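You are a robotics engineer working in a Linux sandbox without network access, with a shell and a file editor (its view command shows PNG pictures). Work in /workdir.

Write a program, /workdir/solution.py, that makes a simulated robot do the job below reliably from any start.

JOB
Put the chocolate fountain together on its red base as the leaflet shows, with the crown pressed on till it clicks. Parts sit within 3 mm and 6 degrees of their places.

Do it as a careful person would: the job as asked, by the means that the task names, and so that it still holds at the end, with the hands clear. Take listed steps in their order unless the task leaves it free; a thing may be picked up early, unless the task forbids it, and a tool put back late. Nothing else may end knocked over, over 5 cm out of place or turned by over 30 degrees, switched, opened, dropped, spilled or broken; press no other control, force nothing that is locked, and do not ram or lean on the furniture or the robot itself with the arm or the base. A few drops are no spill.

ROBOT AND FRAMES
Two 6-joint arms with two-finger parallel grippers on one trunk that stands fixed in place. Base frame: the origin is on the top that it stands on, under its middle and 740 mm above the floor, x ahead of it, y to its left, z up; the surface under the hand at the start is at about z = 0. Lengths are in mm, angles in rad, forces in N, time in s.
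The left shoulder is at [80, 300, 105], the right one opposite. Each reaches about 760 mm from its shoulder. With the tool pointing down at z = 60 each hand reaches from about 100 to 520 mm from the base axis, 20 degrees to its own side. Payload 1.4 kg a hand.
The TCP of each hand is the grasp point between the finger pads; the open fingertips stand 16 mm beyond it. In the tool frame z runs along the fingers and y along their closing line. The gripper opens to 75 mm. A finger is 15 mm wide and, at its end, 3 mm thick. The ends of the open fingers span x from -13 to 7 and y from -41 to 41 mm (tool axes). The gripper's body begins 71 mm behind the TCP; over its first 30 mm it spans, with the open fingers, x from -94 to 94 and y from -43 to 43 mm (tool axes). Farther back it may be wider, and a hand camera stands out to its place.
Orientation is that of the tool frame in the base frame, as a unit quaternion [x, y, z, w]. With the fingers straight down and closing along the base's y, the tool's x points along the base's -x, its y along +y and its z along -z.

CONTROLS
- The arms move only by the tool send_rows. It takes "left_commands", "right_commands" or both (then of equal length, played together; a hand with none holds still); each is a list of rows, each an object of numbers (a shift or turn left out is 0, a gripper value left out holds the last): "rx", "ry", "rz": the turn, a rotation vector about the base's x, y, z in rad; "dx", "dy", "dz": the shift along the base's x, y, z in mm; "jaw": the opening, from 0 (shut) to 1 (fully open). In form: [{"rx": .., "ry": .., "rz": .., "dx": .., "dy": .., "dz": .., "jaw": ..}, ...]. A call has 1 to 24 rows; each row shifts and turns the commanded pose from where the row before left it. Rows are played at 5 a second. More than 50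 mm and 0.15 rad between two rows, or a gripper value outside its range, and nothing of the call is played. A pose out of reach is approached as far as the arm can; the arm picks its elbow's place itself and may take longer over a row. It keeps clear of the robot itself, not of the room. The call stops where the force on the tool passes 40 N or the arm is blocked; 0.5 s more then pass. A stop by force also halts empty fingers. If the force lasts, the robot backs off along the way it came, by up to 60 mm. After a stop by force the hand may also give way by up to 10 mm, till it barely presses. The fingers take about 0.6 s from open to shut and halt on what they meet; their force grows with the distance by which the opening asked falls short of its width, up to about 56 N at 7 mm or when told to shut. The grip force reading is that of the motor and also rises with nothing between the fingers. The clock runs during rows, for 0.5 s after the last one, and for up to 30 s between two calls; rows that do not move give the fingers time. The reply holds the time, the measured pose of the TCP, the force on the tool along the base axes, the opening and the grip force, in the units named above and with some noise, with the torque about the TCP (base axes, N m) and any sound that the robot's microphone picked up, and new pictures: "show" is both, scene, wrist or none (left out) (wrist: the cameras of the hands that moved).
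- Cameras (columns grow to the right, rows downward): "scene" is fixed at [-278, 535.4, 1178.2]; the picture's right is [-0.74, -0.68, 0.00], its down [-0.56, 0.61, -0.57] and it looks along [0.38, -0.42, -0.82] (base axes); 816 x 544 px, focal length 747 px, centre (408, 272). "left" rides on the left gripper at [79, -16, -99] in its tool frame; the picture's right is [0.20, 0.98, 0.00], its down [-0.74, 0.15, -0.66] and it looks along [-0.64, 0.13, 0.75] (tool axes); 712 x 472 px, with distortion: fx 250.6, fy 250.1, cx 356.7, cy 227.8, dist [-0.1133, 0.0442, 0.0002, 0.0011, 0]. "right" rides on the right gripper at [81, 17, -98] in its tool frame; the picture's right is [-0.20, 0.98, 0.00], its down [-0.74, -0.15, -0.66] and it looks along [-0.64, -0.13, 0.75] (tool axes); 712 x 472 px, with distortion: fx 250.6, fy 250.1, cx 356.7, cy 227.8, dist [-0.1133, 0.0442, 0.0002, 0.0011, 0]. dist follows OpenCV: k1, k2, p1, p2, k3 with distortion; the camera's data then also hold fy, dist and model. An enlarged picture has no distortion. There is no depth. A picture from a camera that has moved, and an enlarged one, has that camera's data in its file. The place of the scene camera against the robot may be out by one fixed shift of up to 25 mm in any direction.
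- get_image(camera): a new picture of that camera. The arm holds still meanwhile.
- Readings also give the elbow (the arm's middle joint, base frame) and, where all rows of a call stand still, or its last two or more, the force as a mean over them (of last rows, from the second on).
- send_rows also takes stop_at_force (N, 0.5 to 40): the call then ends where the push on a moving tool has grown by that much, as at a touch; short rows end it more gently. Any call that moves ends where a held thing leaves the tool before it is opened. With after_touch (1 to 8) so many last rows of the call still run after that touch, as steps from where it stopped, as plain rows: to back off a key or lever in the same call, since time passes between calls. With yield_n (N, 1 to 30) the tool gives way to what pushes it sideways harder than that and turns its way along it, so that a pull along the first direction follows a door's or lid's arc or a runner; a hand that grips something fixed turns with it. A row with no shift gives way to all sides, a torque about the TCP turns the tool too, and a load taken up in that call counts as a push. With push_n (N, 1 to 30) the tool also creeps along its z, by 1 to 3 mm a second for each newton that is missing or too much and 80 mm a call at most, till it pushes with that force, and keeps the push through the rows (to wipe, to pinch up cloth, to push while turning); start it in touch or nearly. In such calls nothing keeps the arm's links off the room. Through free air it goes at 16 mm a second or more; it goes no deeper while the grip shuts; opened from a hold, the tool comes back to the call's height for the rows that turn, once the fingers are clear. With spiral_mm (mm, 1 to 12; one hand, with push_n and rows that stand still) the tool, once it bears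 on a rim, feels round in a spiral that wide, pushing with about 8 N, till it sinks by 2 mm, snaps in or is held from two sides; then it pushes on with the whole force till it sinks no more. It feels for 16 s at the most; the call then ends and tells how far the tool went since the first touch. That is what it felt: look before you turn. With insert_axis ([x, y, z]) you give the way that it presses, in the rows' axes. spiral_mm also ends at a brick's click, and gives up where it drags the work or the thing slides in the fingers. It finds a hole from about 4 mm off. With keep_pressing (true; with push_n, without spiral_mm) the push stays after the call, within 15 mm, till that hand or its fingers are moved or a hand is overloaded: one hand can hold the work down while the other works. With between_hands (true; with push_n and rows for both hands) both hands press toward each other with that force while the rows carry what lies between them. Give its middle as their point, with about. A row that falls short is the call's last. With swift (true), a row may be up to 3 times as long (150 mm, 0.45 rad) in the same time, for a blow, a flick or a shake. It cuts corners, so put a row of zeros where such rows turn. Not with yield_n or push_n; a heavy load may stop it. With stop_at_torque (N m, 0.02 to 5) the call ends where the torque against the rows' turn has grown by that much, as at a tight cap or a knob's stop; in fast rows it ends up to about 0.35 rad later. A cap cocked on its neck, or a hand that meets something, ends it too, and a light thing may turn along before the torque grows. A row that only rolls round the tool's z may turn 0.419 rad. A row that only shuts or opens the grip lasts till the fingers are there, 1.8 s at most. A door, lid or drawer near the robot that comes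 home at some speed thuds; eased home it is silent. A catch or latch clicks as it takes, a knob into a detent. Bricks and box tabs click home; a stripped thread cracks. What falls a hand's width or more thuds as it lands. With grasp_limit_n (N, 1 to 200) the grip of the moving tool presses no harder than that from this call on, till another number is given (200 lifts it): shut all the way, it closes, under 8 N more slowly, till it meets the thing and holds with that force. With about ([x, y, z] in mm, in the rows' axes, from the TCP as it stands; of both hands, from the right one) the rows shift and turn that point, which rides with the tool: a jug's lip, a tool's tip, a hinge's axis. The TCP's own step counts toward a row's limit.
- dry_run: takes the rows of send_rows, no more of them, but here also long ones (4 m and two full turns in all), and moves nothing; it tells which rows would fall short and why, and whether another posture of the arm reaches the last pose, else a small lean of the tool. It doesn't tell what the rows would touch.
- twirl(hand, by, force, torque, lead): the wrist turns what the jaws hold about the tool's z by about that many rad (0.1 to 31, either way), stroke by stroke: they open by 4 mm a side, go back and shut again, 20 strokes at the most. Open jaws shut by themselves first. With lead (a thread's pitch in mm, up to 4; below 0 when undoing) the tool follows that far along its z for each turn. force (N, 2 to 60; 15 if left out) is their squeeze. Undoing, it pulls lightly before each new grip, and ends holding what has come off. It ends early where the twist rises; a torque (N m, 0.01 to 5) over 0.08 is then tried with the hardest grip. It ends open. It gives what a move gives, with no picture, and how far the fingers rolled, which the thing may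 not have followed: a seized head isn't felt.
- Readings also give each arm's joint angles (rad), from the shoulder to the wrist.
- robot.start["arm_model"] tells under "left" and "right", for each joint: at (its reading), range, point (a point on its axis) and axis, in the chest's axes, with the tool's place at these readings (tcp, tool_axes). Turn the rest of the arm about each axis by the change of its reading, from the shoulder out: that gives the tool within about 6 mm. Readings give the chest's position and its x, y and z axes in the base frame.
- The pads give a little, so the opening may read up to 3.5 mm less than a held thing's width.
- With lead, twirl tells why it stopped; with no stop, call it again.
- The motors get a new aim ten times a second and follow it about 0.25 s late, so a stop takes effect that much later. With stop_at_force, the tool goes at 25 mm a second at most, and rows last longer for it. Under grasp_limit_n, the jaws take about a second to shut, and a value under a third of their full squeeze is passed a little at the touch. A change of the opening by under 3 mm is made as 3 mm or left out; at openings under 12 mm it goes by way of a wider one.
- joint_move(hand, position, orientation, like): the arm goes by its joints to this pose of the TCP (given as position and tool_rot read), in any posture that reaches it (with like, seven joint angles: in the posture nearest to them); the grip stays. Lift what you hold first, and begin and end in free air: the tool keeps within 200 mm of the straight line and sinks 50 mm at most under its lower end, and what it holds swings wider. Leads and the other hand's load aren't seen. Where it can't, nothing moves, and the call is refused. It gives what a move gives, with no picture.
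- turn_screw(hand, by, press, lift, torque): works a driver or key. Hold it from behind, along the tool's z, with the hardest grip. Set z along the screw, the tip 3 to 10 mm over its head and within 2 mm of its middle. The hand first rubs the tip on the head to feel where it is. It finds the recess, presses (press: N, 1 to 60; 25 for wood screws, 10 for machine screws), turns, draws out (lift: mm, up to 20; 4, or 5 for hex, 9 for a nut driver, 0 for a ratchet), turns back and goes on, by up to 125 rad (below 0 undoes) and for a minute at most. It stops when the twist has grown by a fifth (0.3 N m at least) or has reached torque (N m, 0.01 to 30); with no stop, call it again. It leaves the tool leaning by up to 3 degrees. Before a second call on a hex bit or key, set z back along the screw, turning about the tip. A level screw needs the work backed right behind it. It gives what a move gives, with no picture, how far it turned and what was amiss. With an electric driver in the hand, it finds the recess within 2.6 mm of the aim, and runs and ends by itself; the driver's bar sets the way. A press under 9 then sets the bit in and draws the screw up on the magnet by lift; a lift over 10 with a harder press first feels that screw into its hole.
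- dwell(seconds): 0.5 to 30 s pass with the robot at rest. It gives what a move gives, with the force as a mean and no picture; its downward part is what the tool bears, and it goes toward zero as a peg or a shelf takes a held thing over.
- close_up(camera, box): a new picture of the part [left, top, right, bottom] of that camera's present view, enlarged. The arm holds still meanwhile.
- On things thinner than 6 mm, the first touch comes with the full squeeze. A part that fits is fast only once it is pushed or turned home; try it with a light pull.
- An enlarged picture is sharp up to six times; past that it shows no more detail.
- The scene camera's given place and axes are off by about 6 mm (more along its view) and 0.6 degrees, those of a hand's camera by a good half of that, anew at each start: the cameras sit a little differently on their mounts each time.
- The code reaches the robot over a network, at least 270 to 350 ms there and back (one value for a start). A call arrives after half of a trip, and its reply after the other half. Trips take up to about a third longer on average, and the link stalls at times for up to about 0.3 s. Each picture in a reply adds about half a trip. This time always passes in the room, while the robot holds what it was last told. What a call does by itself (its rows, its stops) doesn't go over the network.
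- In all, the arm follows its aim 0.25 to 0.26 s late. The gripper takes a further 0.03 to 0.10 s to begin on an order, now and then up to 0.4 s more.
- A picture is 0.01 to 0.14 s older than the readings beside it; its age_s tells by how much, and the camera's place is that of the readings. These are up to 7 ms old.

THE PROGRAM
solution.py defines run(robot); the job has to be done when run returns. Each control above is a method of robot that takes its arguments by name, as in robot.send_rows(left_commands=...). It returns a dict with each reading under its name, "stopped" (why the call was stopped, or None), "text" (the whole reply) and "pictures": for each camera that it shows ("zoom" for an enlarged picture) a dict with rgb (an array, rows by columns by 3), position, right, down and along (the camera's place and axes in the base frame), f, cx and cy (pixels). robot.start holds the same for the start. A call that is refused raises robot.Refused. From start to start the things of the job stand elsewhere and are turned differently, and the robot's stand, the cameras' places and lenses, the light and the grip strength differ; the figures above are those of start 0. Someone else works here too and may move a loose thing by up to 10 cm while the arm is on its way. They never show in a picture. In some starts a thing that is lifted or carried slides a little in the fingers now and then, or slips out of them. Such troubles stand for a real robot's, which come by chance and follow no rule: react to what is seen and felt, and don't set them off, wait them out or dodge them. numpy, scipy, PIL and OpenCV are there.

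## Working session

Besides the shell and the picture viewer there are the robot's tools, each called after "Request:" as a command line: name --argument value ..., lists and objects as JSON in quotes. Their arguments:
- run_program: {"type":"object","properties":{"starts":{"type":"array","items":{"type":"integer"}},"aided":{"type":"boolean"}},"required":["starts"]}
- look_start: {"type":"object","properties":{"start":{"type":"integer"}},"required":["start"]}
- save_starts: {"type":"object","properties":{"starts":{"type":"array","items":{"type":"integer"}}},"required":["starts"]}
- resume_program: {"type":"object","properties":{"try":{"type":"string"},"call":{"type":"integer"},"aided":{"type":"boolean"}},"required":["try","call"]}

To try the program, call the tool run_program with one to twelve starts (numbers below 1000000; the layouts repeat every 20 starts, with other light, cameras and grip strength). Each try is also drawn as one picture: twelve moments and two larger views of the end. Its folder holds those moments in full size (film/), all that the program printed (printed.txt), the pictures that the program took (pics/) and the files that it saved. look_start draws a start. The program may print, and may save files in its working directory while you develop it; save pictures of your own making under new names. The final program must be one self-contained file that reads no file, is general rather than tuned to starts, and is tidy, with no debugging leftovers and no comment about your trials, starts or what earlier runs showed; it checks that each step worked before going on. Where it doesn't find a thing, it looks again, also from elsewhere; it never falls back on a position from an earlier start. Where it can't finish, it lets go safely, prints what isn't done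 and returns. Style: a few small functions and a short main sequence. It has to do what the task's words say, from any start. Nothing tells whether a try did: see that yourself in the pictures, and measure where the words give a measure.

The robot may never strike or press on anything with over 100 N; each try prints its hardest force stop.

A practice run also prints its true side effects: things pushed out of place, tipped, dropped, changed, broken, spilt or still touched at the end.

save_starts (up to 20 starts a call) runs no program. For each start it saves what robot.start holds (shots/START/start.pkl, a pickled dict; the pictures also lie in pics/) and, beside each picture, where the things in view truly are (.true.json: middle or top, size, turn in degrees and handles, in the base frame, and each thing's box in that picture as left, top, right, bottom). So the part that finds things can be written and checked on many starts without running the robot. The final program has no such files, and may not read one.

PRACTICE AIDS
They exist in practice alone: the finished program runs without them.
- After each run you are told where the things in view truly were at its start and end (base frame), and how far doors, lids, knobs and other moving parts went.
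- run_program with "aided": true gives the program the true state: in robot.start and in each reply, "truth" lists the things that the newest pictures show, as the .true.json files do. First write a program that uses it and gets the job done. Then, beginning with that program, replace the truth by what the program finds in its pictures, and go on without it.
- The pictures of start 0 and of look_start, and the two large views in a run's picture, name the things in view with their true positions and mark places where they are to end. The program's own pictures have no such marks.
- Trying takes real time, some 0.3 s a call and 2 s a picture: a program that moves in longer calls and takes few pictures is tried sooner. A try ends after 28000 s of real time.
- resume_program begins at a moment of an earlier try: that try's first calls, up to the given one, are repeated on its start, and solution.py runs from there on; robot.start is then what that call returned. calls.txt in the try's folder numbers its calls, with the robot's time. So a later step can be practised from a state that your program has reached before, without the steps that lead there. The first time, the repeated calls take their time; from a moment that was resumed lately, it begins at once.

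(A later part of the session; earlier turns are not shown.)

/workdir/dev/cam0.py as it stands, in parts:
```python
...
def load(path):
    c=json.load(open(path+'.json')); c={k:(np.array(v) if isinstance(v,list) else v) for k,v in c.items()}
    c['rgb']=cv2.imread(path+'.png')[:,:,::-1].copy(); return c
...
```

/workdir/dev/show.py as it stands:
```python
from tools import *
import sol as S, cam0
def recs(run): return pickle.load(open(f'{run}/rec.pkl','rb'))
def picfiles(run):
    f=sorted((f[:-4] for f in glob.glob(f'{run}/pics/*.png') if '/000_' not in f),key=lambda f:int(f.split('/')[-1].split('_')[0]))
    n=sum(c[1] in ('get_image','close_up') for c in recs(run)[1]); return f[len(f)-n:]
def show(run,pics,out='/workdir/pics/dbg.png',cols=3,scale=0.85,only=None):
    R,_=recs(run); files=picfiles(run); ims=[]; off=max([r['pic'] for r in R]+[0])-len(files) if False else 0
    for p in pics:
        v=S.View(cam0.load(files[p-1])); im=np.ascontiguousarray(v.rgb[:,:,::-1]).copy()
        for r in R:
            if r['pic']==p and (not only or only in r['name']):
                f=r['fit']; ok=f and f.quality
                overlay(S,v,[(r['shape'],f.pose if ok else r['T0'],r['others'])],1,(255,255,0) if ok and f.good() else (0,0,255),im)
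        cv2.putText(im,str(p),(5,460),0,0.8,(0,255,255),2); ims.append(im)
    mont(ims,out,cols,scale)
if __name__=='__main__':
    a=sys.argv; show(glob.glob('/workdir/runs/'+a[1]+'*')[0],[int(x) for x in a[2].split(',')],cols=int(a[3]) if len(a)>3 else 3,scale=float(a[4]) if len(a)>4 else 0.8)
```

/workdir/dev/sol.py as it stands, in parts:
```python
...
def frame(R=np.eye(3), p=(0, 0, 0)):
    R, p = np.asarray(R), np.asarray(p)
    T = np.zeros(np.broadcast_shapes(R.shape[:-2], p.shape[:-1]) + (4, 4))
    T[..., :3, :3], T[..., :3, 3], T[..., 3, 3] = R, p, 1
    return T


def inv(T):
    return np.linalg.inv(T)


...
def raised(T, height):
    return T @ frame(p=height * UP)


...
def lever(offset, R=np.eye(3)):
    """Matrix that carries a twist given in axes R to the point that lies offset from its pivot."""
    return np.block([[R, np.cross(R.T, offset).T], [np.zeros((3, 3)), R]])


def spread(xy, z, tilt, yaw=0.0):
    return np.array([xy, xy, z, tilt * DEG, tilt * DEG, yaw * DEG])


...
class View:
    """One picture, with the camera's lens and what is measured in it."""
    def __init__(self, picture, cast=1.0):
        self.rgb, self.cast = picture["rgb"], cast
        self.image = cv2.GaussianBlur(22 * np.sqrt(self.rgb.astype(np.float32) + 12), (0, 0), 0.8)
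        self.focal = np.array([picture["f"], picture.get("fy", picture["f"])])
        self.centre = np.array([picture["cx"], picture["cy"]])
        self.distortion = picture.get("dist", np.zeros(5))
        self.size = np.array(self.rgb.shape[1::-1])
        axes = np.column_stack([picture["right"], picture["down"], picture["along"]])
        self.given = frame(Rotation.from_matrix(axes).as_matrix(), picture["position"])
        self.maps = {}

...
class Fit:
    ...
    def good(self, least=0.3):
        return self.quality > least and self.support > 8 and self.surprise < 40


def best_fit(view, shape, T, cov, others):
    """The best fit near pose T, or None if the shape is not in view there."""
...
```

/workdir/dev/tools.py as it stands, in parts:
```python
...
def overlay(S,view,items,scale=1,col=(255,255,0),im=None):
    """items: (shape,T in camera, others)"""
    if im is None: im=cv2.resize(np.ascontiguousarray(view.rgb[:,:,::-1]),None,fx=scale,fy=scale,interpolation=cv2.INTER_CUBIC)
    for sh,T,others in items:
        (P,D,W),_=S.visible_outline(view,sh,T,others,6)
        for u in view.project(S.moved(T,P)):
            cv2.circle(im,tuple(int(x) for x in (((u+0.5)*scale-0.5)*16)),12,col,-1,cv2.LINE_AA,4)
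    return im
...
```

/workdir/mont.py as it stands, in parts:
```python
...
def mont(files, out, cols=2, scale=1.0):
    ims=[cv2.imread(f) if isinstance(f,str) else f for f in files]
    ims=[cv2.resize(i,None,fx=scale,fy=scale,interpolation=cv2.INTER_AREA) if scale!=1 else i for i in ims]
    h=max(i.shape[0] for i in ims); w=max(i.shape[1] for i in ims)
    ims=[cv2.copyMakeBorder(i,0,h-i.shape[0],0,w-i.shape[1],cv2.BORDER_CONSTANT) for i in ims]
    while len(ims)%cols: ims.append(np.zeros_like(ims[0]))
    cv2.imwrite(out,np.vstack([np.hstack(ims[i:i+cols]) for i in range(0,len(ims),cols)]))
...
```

Request:
run_program --starts '[700,701,702,703,704,705,706,707,708,709,710,711]'

```text
start 700: the program ran to its end; ended at 1202 s after 783 calls; force stops 0; side effects: none; picture: runs/025_start700/film.png
truly, at the start (base frame, mm): red fountain base middle [290.0, -50.0, 54.0], turned -90.0 degrees; steel fountain basin middle [303.0, 179.0, 24.0], turned 179.0 degrees; white spiral auger middle [375.0, -290.0, 88.0], turned 180.0 degrees; cream fountain tower middle [375.0, -213.0, 100.0], turned -180.0 degrees; large steel tier middle [260.0, -403.0, 22.0], turned -180.0 degrees; red spacer sleeve middle [375.0, -365.0, 20.0], turned -180.0 degrees; middle steel tier middle [258.0, -250.0, 22.0], turned -180.0 degrees; red spacer sleeve middle [375.0, -438.0, 20.0], turned 180.0 degrees; small steel tier middle [360.0, 338.0, 22.0], turned 179.0 degrees; cream fountain crown middle [245.0, 340.0, 20.0], turned 179.0 degrees; brown tower tray middle [300.0, -325.0, 12.0], turned -180.0 degrees; brown basin tray middle [304.0, 239.0, 7.0], turned 179.0 degrees; fountain leaflet middle [565.0, 46.0, 133.0], turned -88.0 degrees
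truly, at the end (base frame, mm): red fountain base middle [290.0, -50.0, 54.0], turned -90.0 degrees; steel fountain basin middle [291.0, -50.0, 89.0], turned 150.0 degrees; cream fountain tower middle [292.0, -50.0, 169.0], turned -179.0 degrees; large steel tier middle [292.0, -50.0, 138.0], turned -154.0 degrees; middle steel tier middle [293.0, -50.0, 184.0], turned -106.0 degrees; small steel tier middle [293.0, -51.0, 230.0], turned 87.0 degrees; cream fountain crown middle [292.0, -50.0, 264.0], turned 73.0 degrees; brown tower tray middle [300.0, -325.0, 12.0], turned -180.0 degrees; brown basin tray middle [304.0, 239.0, 7.0], turned 179.0 degrees
The fountain is put together.

start 701: the program ran to its end; ended at 1124 s after 760 calls; force stops 0; side effects: none; picture: runs/025_start701/film.png
truly, at the start (base frame, mm): red fountain base middle [290.0, -50.0, 54.0], turned -90.0 degrees; steel fountain basin middle [308.0, 178.0, 24.0], turned 178.0 degrees; white spiral auger middle [375.0, -290.0, 88.0], turned 180.0 degrees; cream fountain tower middle [375.0, -213.0, 100.0], turned -180.0 degrees; large steel tier middle [260.0, -403.0, 22.0], turned -180.0 degrees; red spacer sleeve middle [375.0, -365.0, 20.0], turned -180.0 degrees; middle steel tier middle [258.0, -250.0, 22.0], turned -180.0 degrees; red spacer sleeve middle [375.0, -438.0, 20.0], turned 180.0 degrees; small steel tier middle [368.0, 336.0, 22.0], turned 178.0 degrees; cream fountain crown middle [253.0, 339.0, 20.0], turned 178.0 degrees; brown tower tray middle [300.0, -325.0, 12.0], turned -180.0 degrees; brown basin tray middle [310.0, 238.0, 7.0], turned 178.0 degrees; fountain leaflet middle [565.0, -101.0, 133.0], turned -94.0 degrees
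truly, at the end (base frame, mm): steel fountain basin middle [289.0, -50.0, 89.0], turned 144.0 degrees; cream fountain tower middle [289.0, -49.0, 169.0], turned -179.0 degrees; large steel tier middle [289.0, -50.0, 138.0], turned -89.0 degrees; middle steel tier middle [289.0, -50.0, 184.0], turned -107.0 degrees; small steel tier middle [289.0, -50.0, 230.0], turned 83.0 degrees; cream fountain crown middle [289.0, -49.0, 264.0], turned 82.0 degrees; brown tower tray middle [300.0, -325.0, 12.0], turned 180.0 degrees; brown basin tray middle [310.0, 237.0, 7.0], turned 178.0 degrees
The fountain is put together.

start 702: the program ran to its end; ended at 1232 s after 801 calls; force stops 0; side effects: none; picture: runs/025_start702/film.png
truly, at the start (base frame, mm): red fountain base middle [290.0, 200.0, 54.0], turned -90.0 degrees; steel fountain basin middle [332.0, 430.0, 24.0], turned -173.0 degrees; white spiral auger middle [375.0, -40.0, 88.0], turned 180.0 degrees; cream fountain tower middle [375.0, 37.0, 100.0], turned -180.0 degrees; large steel tier middle [260.0, -153.0, 22.0], turned -180.0 degrees; red spacer sleeve middle [375.0, -115.0, 20.0], turned -180.0 degrees; middle steel tier middle [258.0, 0.0, 22.0], turned -180.0 degrees; red spacer sleeve middle [375.0, -188.0, 20.0], turned 180.0 degrees; small steel tier middle [368.0, 596.0, 22.0], turned -173.0 degrees; cream fountain crown middle [253.0, 582.0, 20.0], turned -173.0 degrees; fountain leaflet middle [583.0, 175.0, 133.0], turned -90.0 degrees; brown basin tray middle [325.0, 490.0, 7.0], turned -173.0 degrees; brown tower tray middle [300.0, -75.0, 12.0], turned -180.0 degrees; folded red t-shirt middle [492.0, -256.0, -215.0], turned -91.0 degrees; folded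 grey jeans middle [217.0, -254.0, -212.0], turned -91.0 degrees
truly, at the end (base frame, mm): red fountain base middle [290.0, 200.0, 54.0], turned -90.0 degrees; steel fountain basin middle [289.0, 200.0, 89.0], turned 169.0 degrees; cream fountain tower middle [289.0, 201.0, 169.0], turned 139.0 degrees; large steel tier middle [289.0, 201.0, 138.0], turned 173.0 degrees; middle steel tier middle [289.0, 200.0, 184.0], turned -147.0 degrees; small steel tier middle [288.0, 200.0, 230.0], turned 131.0 degrees; cream fountain crown middle [289.0, 201.0, 264.0], turned 110.0 degrees; brown basin tray middle [325.0, 490.0, 7.0], turned -173.0 degrees
The fountain is put together.

start 703: the program ran to its end; ended at 1124 s after 763 calls; force stops 0; side effects: none; picture: runs/025_start703/film.png
truly, at the start (base frame, mm): red fountain base middle [290.0, -50.0, 54.0], turned -90.0 degrees; steel fountain basin middle [310.0, 210.0, 24.0], turned 179.0 degrees; white spiral auger middle [375.0, -290.0, 88.0], turned 180.0 degrees; cream fountain tower middle [375.0, -213.0, 100.0], turned -180.0 degrees; large steel tier middle [260.0, -403.0, 22.0], turned -180.0 degrees; red spacer sleeve middle [375.0, -365.0, 20.0], turned -180.0 degrees; middle steel tier middle [258.0, -250.0, 22.0], turned -180.0 degrees; red spacer sleeve middle [375.0, -438.0, 20.0], turned 180.0 degrees; small steel tier middle [369.0, 369.0, 22.0], turned 179.0 degrees; cream fountain crown middle [254.0, 371.0, 20.0], turned 179.0 degrees; brown basin tray middle [312.0, 270.0, 7.0], turned 179.0 degrees; brown tower tray middle [300.0, -325.0, 12.0], turned -180.0 degrees; fountain leaflet middle [586.0, -37.0, 133.0], turned -88.0 degrees
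truly, at the end (base frame, mm): red fountain base middle [290.0, -50.0, 54.0], turned -90.0 degrees; steel fountain basin middle [290.0, -51.0, 89.0], turned 162.0 degrees; cream fountain tower middle [291.0, -50.0, 169.0], turned -178.0 degrees; large steel tier middle [291.0, -50.0, 138.0], turned -153.0 degrees; middle steel tier middle [291.0, -51.0, 184.0], turned -107.0 degrees; small steel tier middle [291.0, -50.0, 230.0], turned 81.0 degrees; cream fountain crown middle [291.0, -50.0, 264.0], turned 60.0 degrees; brown tower tray middle [300.0, -325.0, 12.0], turned -180.0 degrees; brown basin tray middle [312.0, 270.0, 7.0], turned 179.0 degrees
The fountain is put together.

start 704: the program ran to its end; ended at 1160 s after 781 calls; force stops 0; side effects: none; picture: runs/025_start704/film.png
truly, at the start (base frame, mm): red fountain base middle [290.0, -50.0, 54.0], turned -90.0 degrees; steel fountain basin middle [329.0, 193.0, 24.0], turned -173.0 degrees; white spiral auger middle [375.0, -290.0, 88.0], turned 180.0 degrees; cream fountain tower middle [375.0, -213.0, 100.0], turned -180.0 degrees; large steel tier middle [260.0, -403.0, 22.0], turned -180.0 degrees; red spacer sleeve middle [375.0, -365.0, 20.0], turned -180.0 degrees; middle steel tier middle [258.0, -250.0, 22.0], turned -180.0 degrees; red spacer sleeve middle [375.0, -438.0, 20.0], turned 180.0 degrees; small steel tier middle [364.0, 359.0, 22.0], turned -173.0 degrees; cream fountain crown middle [249.0, 345.0, 20.0], turned -173.0 degrees; brown basin tray middle [322.0, 253.0, 7.0], turned -173.0 degrees; brown tower tray middle [300.0, -325.0, 12.0], turned -180.0 degrees; fountain leaflet middle [586.0, -42.0, 133.0], turned -93.0 degrees
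truly, at the end (base frame, mm): steel fountain basin middle [290.0, -49.0, 89.0], turned 153.0 degrees; cream fountain tower middle [289.0, -49.0, 169.0], turned -180.0 degrees; large steel tier middle [289.0, -49.0, 138.0], turned -159.0 degrees; middle steel tier middle [289.0, -48.0, 184.0], turned 172.0 degrees; small steel tier middle [288.0, -49.0, 230.0], turned 93.0 degrees; cream fountain crown middle [289.0, -49.0, 264.0], turned 91.0 degrees; brown tower tray middle [300.0, -325.0, 12.0], turned 180.0 degrees; brown basin tray middle [322.0, 253.0, 7.0], turned -173.0 degrees
The fountain is put together.

start 705: the program ran to its end; ended at 2003 s after 1254 calls; force stops 0; side effects: none; picture: runs/025_start705/film.png
truly, at the start (base frame, mm): red fountain base middle [290.0, 150.0, 54.0], turned -90.0 degrees; steel fountain basin middle [300.0, 365.0, 24.0], turned 180.0 degrees; white spiral auger middle [375.0, -90.0, 88.0], turned 180.0 degrees; cream fountain tower middle [375.0, -13.0, 100.0], turned -180.0 degrees; large steel tier middle [260.0, -203.0, 22.0], turned -180.0 degrees; red spacer sleeve middle [375.0, -165.0, 20.0], turned -180.0 degrees; middle steel tier middle [258.0, -50.0, 22.0], turned -180.0 degrees; red spacer sleeve middle [375.0, -238.0, 20.0], turned 180.0 degrees; small steel tier middle [355.0, 525.0, 22.0], turned -180.0 degrees; cream fountain crown middle [240.0, 525.0, 20.0], turned 180.0 degrees; brown basin tray middle [300.0, 425.0, 7.0], turned -180.0 degrees; fountain leaflet middle [558.0, 132.0, 133.0], turned -90.0 degrees; brown tower tray middle [300.0, -125.0, 12.0], turned -180.0 degrees; folded red t-shirt middle [496.0, -299.0, -195.0], turned -89.0 degrees; folded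 red t-shirt middle [492.0, -306.0, -215.0], turned -91.0 degrees; folded grey jeans middle [222.0, -302.0, -186.0], turned -89.0 degrees
truly, at the end (base frame, mm): steel fountain basin middle [291.0, 150.0, 89.0], turned 140.0 degrees; cream fountain tower middle [290.0, 150.0, 169.0], turned -147.0 degrees; large steel tier middle [291.0, 151.0, 138.0], turned -129.0 degrees; middle steel tier middle [290.0, 151.0, 184.0], turned -115.0 degrees; small steel tier middle [291.0, 150.0, 230.0], turned 41.0 degrees; cream fountain crown middle [606.0, -107.0, 24.0], turned 45.0 degrees; brown basin tray middle [300.0, 425.0, 7.0], turned -180.0 degrees; brown tower tray middle [300.0, -125.0, 12.0], turned -180.0 degrees
the crown is not to be found
the crown is not to be found
the crown is not to be found
the crown is not to be found
the crown is not to be found
Not in place: crown

start 706: the program ran to its end; ended at 1157 s after 787 calls; force stops 0; side effects: none; picture: runs/025_start706/film.png
truly, at the start (base frame, mm): red fountain base middle [290.0, -50.0, 54.0], turned -90.0 degrees; steel fountain basin middle [307.0, 195.0, 24.0], turned 179.0 degrees; white spiral auger middle [375.0, -290.0, 88.0], turned 180.0 degrees; cream fountain tower middle [375.0, -213.0, 100.0], turned -180.0 degrees; large steel tier middle [260.0, -403.0, 22.0], turned -180.0 degrees; red spacer sleeve middle [375.0, -365.0, 20.0], turned -180.0 degrees; middle steel tier middle [258.0, -250.0, 22.0], turned -180.0 degrees; red spacer sleeve middle [375.0, -438.0, 20.0], turned 180.0 degrees; small steel tier middle [365.0, 354.0, 22.0], turned 179.0 degrees; cream fountain crown middle [250.0, 356.0, 20.0], turned 179.0 degrees; brown basin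 tray middle [308.0, 255.0, 7.0], turned 179.0 degrees; brown tower tray middle [300.0, -325.0, 12.0], turned -180.0 degrees; fountain leaflet middle [569.0, 29.0, 133.0], turned -95.0 degrees
truly, at the end (base frame, mm): red fountain base middle [290.0, -50.0, 54.0], turned -90.0 degrees; steel fountain basin middle [291.0, -50.0, 89.0], turned 136.0 degrees; cream fountain tower middle [291.0, -50.0, 169.0], turned -178.0 degrees; middle steel tier middle [292.0, -50.0, 184.0], turned -106.0 degrees; small steel tier middle [292.0, -50.0, 230.0], turned 81.0 degrees; cream fountain crown middle [291.0, -50.0, 264.0], turned 68.0 degrees; brown tower tray middle [301.0, -325.0, 12.0], turned 180.0 degrees; brown basin tray middle [308.0, 255.0, 7.0], turned 179.0 degrees
The fountain is put together.

start 707: the program ran to its end; ended at 1203 s after 764 calls; force stops 0; side effects: none; picture: runs/025_start707/film.png
truly, at the start (base frame, mm): red fountain base middle [290.0, 150.0, 54.0], turned -90.0 degrees; steel fountain basin middle [307.0, 397.0, 24.0], turned 178.0 degrees; white spiral auger middle [375.0, -90.0, 88.0], turned 180.0 degrees; cream fountain tower middle [375.0, -13.0, 100.0], turned -180.0 degrees; large steel tier middle [260.0, -203.0, 22.0], turned -180.0 degrees; red spacer sleeve middle [375.0, -165.0, 20.0], turned -180.0 degrees; middle steel tier middle [258.0, -50.0, 22.0], turned -180.0 degrees; red spacer sleeve middle [375.0, -238.0, 20.0], turned 180.0 degrees; small steel tier middle [369.0, 554.0, 22.0], turned 178.0 degrees; cream fountain crown middle [254.0, 559.0, 20.0], turned 178.0 degrees; fountain leaflet middle [583.0, 219.0, 133.0], turned -88.0 degrees; brown basin tray middle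 [309.0, 457.0, 7.0], turned 178.0 degrees; brown tower tray middle [300.0, -125.0, 12.0], turned -180.0 degrees; yellow t-shirt middle [345.0, 445.0, -223.0], its own corners (two of the hem, then the upper outer ends) [[140.0, 596.0, -223.0], [140.0, 294.0, -222.0], [446.0, 215.0, -222.0], [446.0, 675.0, -222.0]], the middle of its top edge [525.0, 445.0, -223.0], 100% lying open
truly, at the end (base frame, mm): red fountain base middle [290.0, 150.0, 54.0], turned -90.0 degrees; steel fountain basin middle [290.0, 150.0, 89.0], turned 109.0 degrees; cream fountain tower middle [290.0, 150.0, 169.0], turned 120.0 degrees; large steel tier middle [291.0, 150.0, 138.0], turned -102.0 degrees; middle steel tier middle [290.0, 150.0, 184.0], turned -172.0 degrees; small steel tier middle [290.0, 150.0, 230.0], turned 103.0 degrees; cream fountain crown middle [290.0, 150.0, 264.0], turned 90.0 degrees; brown basin tray middle [309.0, 457.0, 7.0], turned 178.0 degrees; brown tower tray middle [300.0, -125.0, 12.0], turned -180.0 degrees; fountain leaflet middle [583.0, 219.0, 133.0], turned -88.0 degrees
The fountain is put together.

start 708: the program ran to its end; ended at 1114 s after 744 calls; force stops 0; side effects: none; picture: runs/025_start708/film.png
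truly, at the start (base frame, mm): red fountain base middle [290.0, 100.0, 54.0], turned -90.0 degrees; steel fountain basin middle [318.0, 333.0, 24.0], turned -176.0 degrees; white spiral auger middle [375.0, -140.0, 88.0], turned 180.0 degrees; cream fountain tower middle [375.0, -63.0, 100.0], turned -180.0 degrees; large steel tier middle [260.0, -253.0, 22.0], turned -180.0 degrees; red spacer sleeve middle [375.0, -215.0, 20.0], turned -180.0 degrees; middle steel tier middle [258.0, -100.0, 22.0], turned -180.0 degrees; red spacer sleeve middle [375.0, -288.0, 20.0], turned 180.0 degrees; small steel tier middle [362.0, 496.0, 22.0], turned -176.0 degrees; cream fountain crown middle [248.0, 489.0, 20.0], turned -176.0 degrees; brown basin tray middle [314.0, 393.0, 7.0], turned -176.0 degrees; brown tower tray middle [300.0, -175.0, 12.0], turned -180.0 degrees; fountain leaflet middle [563.0, 124.0, 133.0], turned -91.0 degrees
truly, at the end (base frame, mm): red fountain base middle [290.0, 100.0, 54.0], turned -90.0 degrees; steel fountain basin middle [289.0, 100.0, 89.0], turned 126.0 degrees; white spiral auger middle [290.0, 100.0, 173.0], turned -147.0 degrees; cream fountain tower middle [289.0, 100.0, 169.0], turned -167.0 degrees; large steel tier middle [289.0, 100.0, 138.0], turned -173.0 degrees; middle steel tier middle [289.0, 100.0, 184.0], turned -164.0 degrees; small steel tier middle [289.0, 100.0, 230.0], turned 100.0 degrees; cream fountain crown middle [289.0, 100.0, 264.0], turned 97.0 degrees; brown basin tray middle [314.0, 393.0, 7.0], turned -176.0 degrees; brown tower tray middle [300.0, -175.0, 12.0], turned -180.0 degrees
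The fountain is put together.

start 709: the program ran to its end; ended at 1159 s after 787 calls; force stops 0; side effects: none; picture: runs/025_start709/film.png
truly, at the start (base frame, mm): red fountain base middle [290.0, -50.0, 54.0], turned -90.0 degrees; steel fountain basin middle [304.0, 180.0, 24.0], turned 179.0 degrees; white spiral auger middle [375.0, -290.0, 88.0], turned 180.0 degrees; cream fountain tower middle [375.0, -213.0, 100.0], turned -180.0 degrees; large steel tier middle [260.0, -403.0, 22.0], turned -180.0 degrees; red spacer sleeve middle [375.0, -365.0, 20.0], turned -180.0 degrees; middle steel tier middle [258.0, -250.0, 22.0], turned -180.0 degrees; red spacer sleeve middle [375.0, -438.0, 20.0], turned 180.0 degrees; small steel tier middle [361.0, 339.0, 22.0], turned 179.0 degrees; cream fountain crown middle [246.0, 341.0, 20.0], turned 179.0 degrees; brown basin tray middle [304.0, 240.0, 7.0], turned 179.0 degrees; brown tower tray middle [300.0, -325.0, 12.0], turned -180.0 degrees; fountain leaflet middle [594.0, -19.0, 133.0], turned -90.0 degrees
truly, at the end (base frame, mm): red fountain base middle [290.0, -50.0, 54.0], turned -90.0 degrees; steel fountain basin middle [290.0, -51.0, 89.0], turned 129.0 degrees; cream fountain tower middle [290.0, -51.0, 169.0], turned -178.0 degrees; large steel tier middle [291.0, -50.0, 138.0], turned -153.0 degrees; middle steel tier middle [291.0, -50.0, 184.0], turned 174.0 degrees; small steel tier middle [290.0, -50.0, 230.0], turned 83.0 degrees; cream fountain crown middle [290.0, -51.0, 264.0], turned 68.0 degrees; brown tower tray middle [300.0, -325.0, 12.0], turned 180.0 degrees; brown basin tray middle [305.0, 240.0, 7.0], turned 179.0 degrees
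The fountain is put together.

start 710: the program ran to its end; ended at 1162 s after 762 calls; force stops 0; side effects: none; picture: runs/025_start710/film.png
truly, at the start (base frame, mm): red fountain base middle [290.0, -50.0, 54.0], turned -90.0 degrees; steel fountain basin middle [312.0, 222.0, 24.0], turned 180.0 degrees; white spiral auger middle [375.0, -290.0, 88.0], turned 180.0 degrees; cream fountain tower middle [375.0, -213.0, 100.0], turned -180.0 degrees; large steel tier middle [260.0, -403.0, 22.0], turned -180.0 degrees; red spacer sleeve middle [375.0, -365.0, 20.0], turned -180.0 degrees; middle steel tier middle [258.0, -250.0, 22.0], turned -180.0 degrees; red spacer sleeve middle [375.0, -438.0, 20.0], turned 180.0 degrees; small steel tier middle [369.0, 381.0, 22.0], turned 180.0 degrees; cream fountain crown middle [254.0, 382.0, 20.0], turned 180.0 degrees; brown basin tray middle [313.0, 282.0, 7.0], turned 180.0 degrees; brown tower tray middle [300.0, -325.0, 12.0], turned -180.0 degrees; fountain leaflet middle [569.0, 17.0, 133.0], turned -86.0 degrees
truly, at the end (base frame, mm): red fountain base middle [290.0, -50.0, 54.0], turned -90.0 degrees; steel fountain basin middle [290.0, -50.0, 89.0], turned 161.0 degrees; cream fountain tower middle [290.0, -51.0, 169.0], turned -178.0 degrees; large steel tier middle [290.0, -51.0, 138.0], turned -156.0 degrees; middle steel tier middle [290.0, -51.0, 184.0], turned -108.0 degrees; small steel tier middle [289.0, -51.0, 230.0], turned 88.0 degrees; cream fountain crown middle [290.0, -51.0, 264.0], turned 59.0 degrees; brown tower tray middle [300.0, -325.0, 12.0], turned 180.0 degrees; brown basin tray middle [313.0, 282.0, 7.0], turned 180.0 degrees
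The fountain is put together.

start 711: the program ran to its end; ended at 1136 s after 759 calls; force stops 0; side effects: none; picture: runs/025_start711/film.png
truly, at the start (base frame, mm): red fountain base middle [290.0, -50.0, 54.0], turned -90.0 degrees; steel fountain basin middle [300.0, 165.0, 24.0], turned 180.0 degrees; white spiral auger middle [375.0, -290.0, 88.0], turned 180.0 degrees; cream fountain tower middle [375.0, -213.0, 100.0], turned -180.0 degrees; large steel tier middle [260.0, -403.0, 22.0], turned -180.0 degrees; red spacer sleeve middle [375.0, -365.0, 20.0], turned -180.0 degrees; middle steel tier middle [258.0, -250.0, 22.0], turned -180.0 degrees; red spacer sleeve middle [375.0, -438.0, 20.0], turned 180.0 degrees; small steel tier middle [355.0, 325.0, 22.0], turned -180.0 degrees; cream fountain crown middle [240.0, 325.0, 20.0], turned 180.0 degrees; brown tower tray middle [300.0, -325.0, 12.0], turned -180.0 degrees; brown basin tray middle [300.0, 225.0, 7.0], turned -180.0 degrees; fountain leaflet middle [583.0, -56.0, 133.0], turned -95.0 degrees
truly, at the end (base frame, mm): red fountain base middle [290.0, -50.0, 54.0], turned -90.0 degrees; steel fountain basin middle [290.0, -50.0, 89.0], turned 164.0 degrees; cream fountain tower middle [290.0, -50.0, 169.0], turned -178.0 degrees; large steel tier middle [290.0, -50.0, 138.0], turned -152.0 degrees; middle steel tier middle [290.0, -50.0, 184.0], turned 174.0 degrees; red spacer sleeve middle [290.0, -50.0, 216.0], turned -108.0 degrees; small steel tier middle [291.0, -50.0, 230.0], turned 88.0 degrees; cream fountain crown middle [290.0, -50.0, 264.0], turned 75.0 degrees; brown tower tray middle [300.0, -325.0, 12.0], turned 180.0 degrees; brown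 basin tray middle [300.0, 225.0, 7.0], turned 180.0 degrees
The fountain is put together.
```

```bash
cd /workdir/runs/025_start705; ls; head -3 calls.txt | cut -c1-300; grep -nE "heard|snap|thud|left the tool|stopped" calls.txt | cut -c1-220 | head; sed -n 690,790p calls.txt | cut -c1-170 | head -5
```

```text
calls.txt
film
film.png
pics
printed.txt
solution.py
1 3.5 s send_rows
2 6.9 s send_rows
3 7.2 s dry_run
690 1030.4 s send_rows
691 1032.1 s send_rows
692 1033.6 s send_rows
693 1035.1 s send_rows
694 1036.5 s send_rows
```

View /workdir/runs/025_start705/film.png

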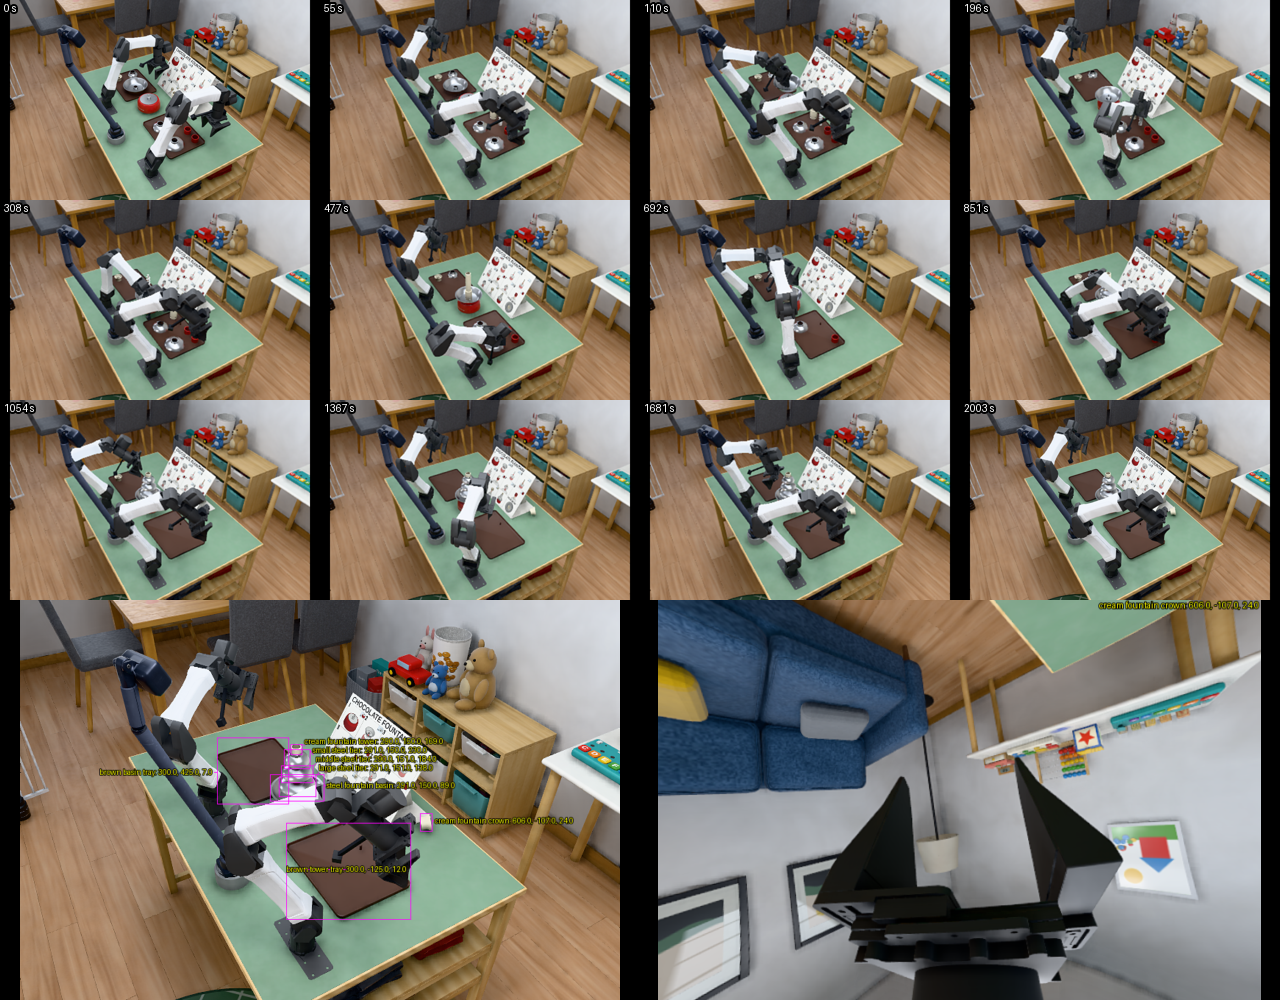

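```bash
cd /workdir/runs/025_start705; awk '$1>=700 && $1<=830 && $4!="send_rows" && $4!="dry_run" && $4!="dwell"{printf "%s:%s:%s ",$1,$2,$4}' calls.txt; echo; ls pics/*.png | sed 's/pics.//' | awk -F_ '{print $1"_"$2}' | sort -n | awk -F_ '$1>=690 && $1<=900' | tr '\n' ' '; ls pics | wc -l; sed -n 700,800p calls.txt | awk '{printf "%s%s ",substr($4,1,2),($4=="dwell"?"":"")}'
```

```text
701:1046.3:close_up 702:1047.2:close_up 715:1068.9:get_image 718:1072.8:close_up 721:1076.5:close_up 726:1084.8:close_up 735:1099.4:close_up 743:1111.3:get_image 744:1112.2:close_up 745:1113.7:close_up 778:1177.6:get_image 782:1184.2:get_image 788:1196.2:get_image 792:1202.3:get_image 799:1216.7:get_image 803:1222.8:get_image 807:1228.9:get_image 813:1239.6:get_image 817:1245.8:get_image 821:1251.9:get_image 827:1259.2:get_image 
690_left.png 693_zoom.png 696_zoom.png 702_zoom.png 710_zoom.png 719_right.png 720_zoom.png 722_zoom.png 723_zoom.png 730_zoom.png 731_zoom.png 744_zoom.png 745_zoom.png 757_zoom.png 758_zoom.png 772_left.png 775_zoom.png 778_zoom.png 783_zoom.png 792_zoom.png 801_right.png 802_zoom.png 803_zoom.png 837_left.png 841_left.png 847_right.png 851_right.png 858_left.png 862_left.png 866_left.png 873_right.png 877_right.png 881_right.png 887_left.png 891_left.png 896_left.png 518
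dw cl cl dr se se se dr dr dr dr dr se se dw ge se dw cl se dw cl se se se dw cl dr dr dr dr dr se se dw cl dr dr se dr se se dw ge cl cl se se se se se se se se se se se se se se se se se se se se se se se se se dw dr se se dr se dw ge dr se dw ge dr se dr se dw ge dr se dw ge dr se dr dr se dw ge dr 
```

```bash
cd /workdir/dev; python3 - <<'E'
from show import *
d='/workdir/runs/025_start705/pics/'; ims=[]
for n in '757_zoom 758_zoom 772_left 778_zoom 783_zoom 792_zoom 801_right 802_zoom 803_zoom'.split():
    im=cv2.imread(d+n+'.png'); cv2.putText(im,n,(5,460),0,0.9,(0,255,255),2); ims.append(im); c=cam0.load(d+n); print(n,c['position'],c['along'])
mont(ims,'/workdir/pics/dbg.png',3,0.65)
E
sed -n '733,778p' ../runs/025_start705/calls.txt | awk '{printf "%s:%s ",$1,$2}'
```

```text
757_zoom [163.6 -68.2 286.8] [0.59 0.8  0.11]
758_zoom [136.1 233.3 267.6] [ 0.9  -0.42  0.08]
772_left [157.9 400.6 150.8] [ 0.5   0.84 -0.19]
778_zoom [171.8 418.4  73.7] [ 0.51  0.84 -0.19]
783_zoom [172.8 419.6 110. ] [ 0.5   0.85 -0.17]
792_zoom [187.6 211.  367.1] [ 0.92 -0.37 -0.11]
801_right [163.8 -67.5 295.4] [0.6  0.79 0.11]
802_zoom [182.3 204.4 359.8] [ 0.89 -0.42 -0.2 ]
803_zoom [163.8 -67.4 295.5] [0.6  0.79 0.11]
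733:1097.7 734:1099.0 735:1099.4 736:1100.3 737:1100.6 738:1102.5 739:1102.9 740:1108.5 741:1109.7 742:1111.0 743:1111.3 744:1112.2 745:1113.7 746:1116.0 747:1117.2 748:1119.0 749:1120.7 750:1122.1 751:1123.5 752:1125.0 753:1126.4 754:1127.9 755:1129.3 756:1131.1 757:1133.0 758:1134.6 759:1136.4 760:1138.2 761:1140.3 762:1143.9 763:1146.9 764:1149.2 765:1151.1 766:1152.9 767:1154.9 768:1157.2 769:1159.5 770:1162.9 771:1164.7 772:1165.0 773:1170.9 774:1172.1 775:1172.5 776:1175.9 777:1177.2 778:1177.6 
```

View /workdir/pics/dbg.png

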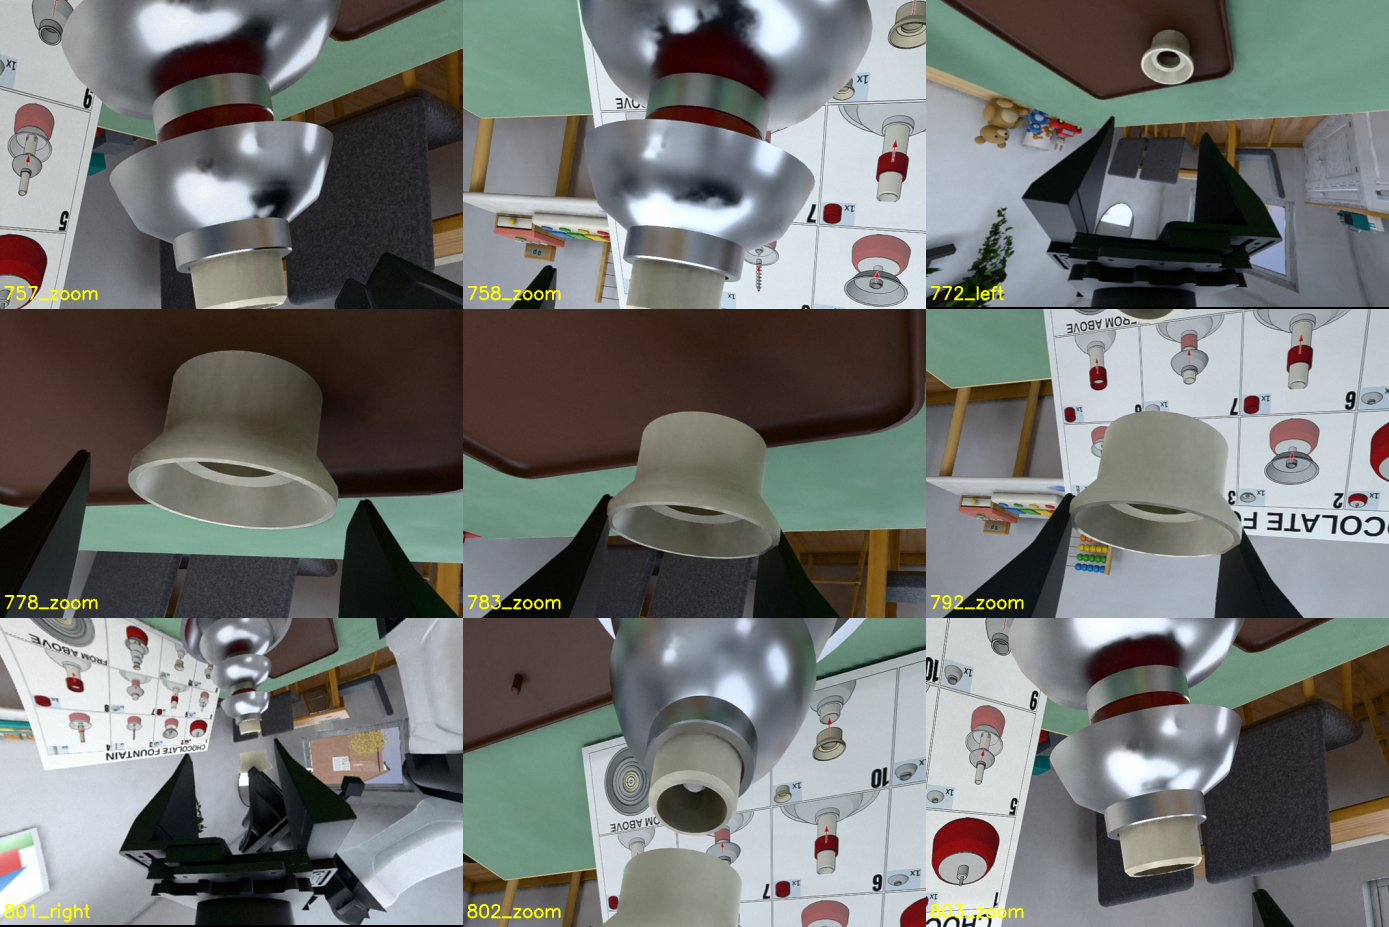

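```bash
cd /workdir/dev; cat > t_705.py <<'E'
from show import *
d='/workdir/runs/025_start705/pics/'
v=S.View(cam0.load(d+'801_right')); cam=v.given
cov=lambda s:np.diag(np.asarray(s,float)**2)
def incam(sig):
    L=S.lever(np.zeros(3),cam[:3,:3].T); return L@cov(sig)@L.T
best=None
for dx in (-20,0,20):
  for dy in (-20,0,20):
    for dz in (-25,0,25):
        T=S.inv(cam)@S.frame(p=[290+dx,150+dy,213+dz]); f=S.best_fit(v,S.SMALL,T,incam(S.spread(10,10,3,0.1)),[])
        if f and (best is None or f.quality>best.quality): best=f
print('tier',best.quality,(cam@best.pose)[:3,3])
T0=best.pose; R=T0[:3,:3]
def own(sig): L=S.lever(np.zeros(3),R); return L@cov(sig)@L.T
others=[(S.SMALL,T0),(S.TOWER,S.raised(T0,-139))]
ims=[]
for sig in (S.spread(3,3,1,0.1),S.spread(3.2,17,1.8,0.1),S.spread(7,9,5,0.1)):
    for h in (214,218,222):
        T=S.raised(T0,h-139); f=S.best_fit(v,S.CROWN,T,own(sig),others)
        print(sig[:3],h,'q%.2f n%.0f s%.0f'%(f.quality,f.support,f.surprise),(S.inv(T0)@f.pose)[:3,3]+[0,0,139])
for h in range(160,200,4):
    T=S.raised(T0,h-139); f=S.best_fit(v,S.CROWN,T,own(S.spread(2,2,1.5,0.1)),others); print(h,'q%.2f n%.0f'%(f.quality,f.support),(S.inv(T0)@f.pose)[:3,3]+[0,0,139])
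cv2.imwrite('/workdir/pics/dbg.png',cv2.resize(v.rgb[60:300,280:500,::-1],None,fx=3,fy=3,interpolation=cv2.INTER_CUBIC))
E
python3 t_705.py; python3 - <<'E'
import sys; sys.path.insert(0,'/workdir/dev')
from show import *
# every accepted wide fit of a held part in the logged runs
import collections
for run in sorted(glob.glob('/workdir/runs/02[034]*')):
    R,_=recs(run)
    for a,b in zip(R,R[1:]):
        if a['held'] and a['pic']==b['pic'] and a['name']==b['name'] and b['fit'] and b['fit'].good():
            ok=a['fit'] and a['fit'].good(a['shape'].faint)
            if not ok or b['fit'].quality>a['fit'].quality+0.07:
                dz=(S.inv(b['T0'])@b['fit'].pose)[2,3]
                if abs(dz)>5: print(run[-12:],b['call'],b['side'],b['name'],'dist %.0f q%.2f->%.2f n%.0f dz %.1f'%(np.linalg.norm(b['T0'][:3,3]),a['fit'].quality if a['fit'] else 0,b['fit'].quality,b['fit'].support,dz))
E
```

```text
tier 0.4773011894321514 [258.38 173.49 246.4 ]
[3. 3. 3.] 214 q0.08 n6 s0 [ -0.24   0.5  214.  ]
[3. 3. 3.] 218 q0.10 n7 s4 [ -1.67  -3.01 222.42]
[3. 3. 3.] 222 q0.10 n7 s1 [ -1.05  -0.03 224.95]
[ 3.2  3.2 17. ] 214 q0.24 n13 s6 [ -1.7    0.79 173.04]
[ 3.2  3.2 17. ] 218 q0.22 n12 s24 [-11.57   2.61 172.48]
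[ 3.2  3.2 17. ] 222 q0.25 n14 s9 [ -2.11   0.84 173.07]
[7. 7. 9.] 214 q0.07 n5 s0 [ -0.01   1.03 214.1 ]
[7. 7. 9.] 218 q0.18 n13 s31 [ 34.96 -13.83 223.06]
[7. 7. 9.] 222 q0.18 n13 s31 [ 35.64 -12.44 223.35]
160 q0.09 n4 [  2.76  -1.61 162.02]
164 q0.22 n12 [ -1.35   0.37 172.7 ]
168 q0.23 n13 [ -4.37   1.2  172.91]
172 q0.24 n14 [ -1.35   0.3  173.  ]
176 q0.25 n14 [  0.27  -0.33 173.11]
180 q0.24 n13 [ -1.98   0.85 173.24]
184 q0.24 n13 [ -2.     0.92 173.42]
188 q0.07 n5 [  1.07  -1.24 190.84]
192 q0.06 n4 [  1.44  -0.52 191.92]
196 q0.07 n5 [  1.57  -0.59 195.75]
020_start517 385 right first sleeve dist 218 q0.60->0.92 n31 dz 5.7
023_start607 343 left large tier dist 259 q0.35->0.63 n126 dz 5.1
024_start612 73 right basin dist 305 q0.30->0.33 n70 dz -5.9
024_start613 67 right basin dist 310 q0.26->0.31 n62 dz 13.9
```

```bash
cd /workdir/dev; cat >> t_705.py <<'E'
im=np.ascontiguousarray(v.rgb[:,:,::-1]).copy()
overlay(S,v,[(S.SMALL,T0,[]),(S.CROWN,S.raised(T0,173-139),[]),(S.CROWN,S.raised(T0,218-139),[])],1,(255,255,0),im)
cv2.imwrite('/workdir/pics/dbg.png',np.hstack([cv2.resize(x[60:330,290:490],None,fx=3,fy=3,interpolation=cv2.INTER_CUBIC) for x in (v.rgb[:,:,::-1],im)]))
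E
python3 t_705.py >/dev/null
```

```text
(no output)
```

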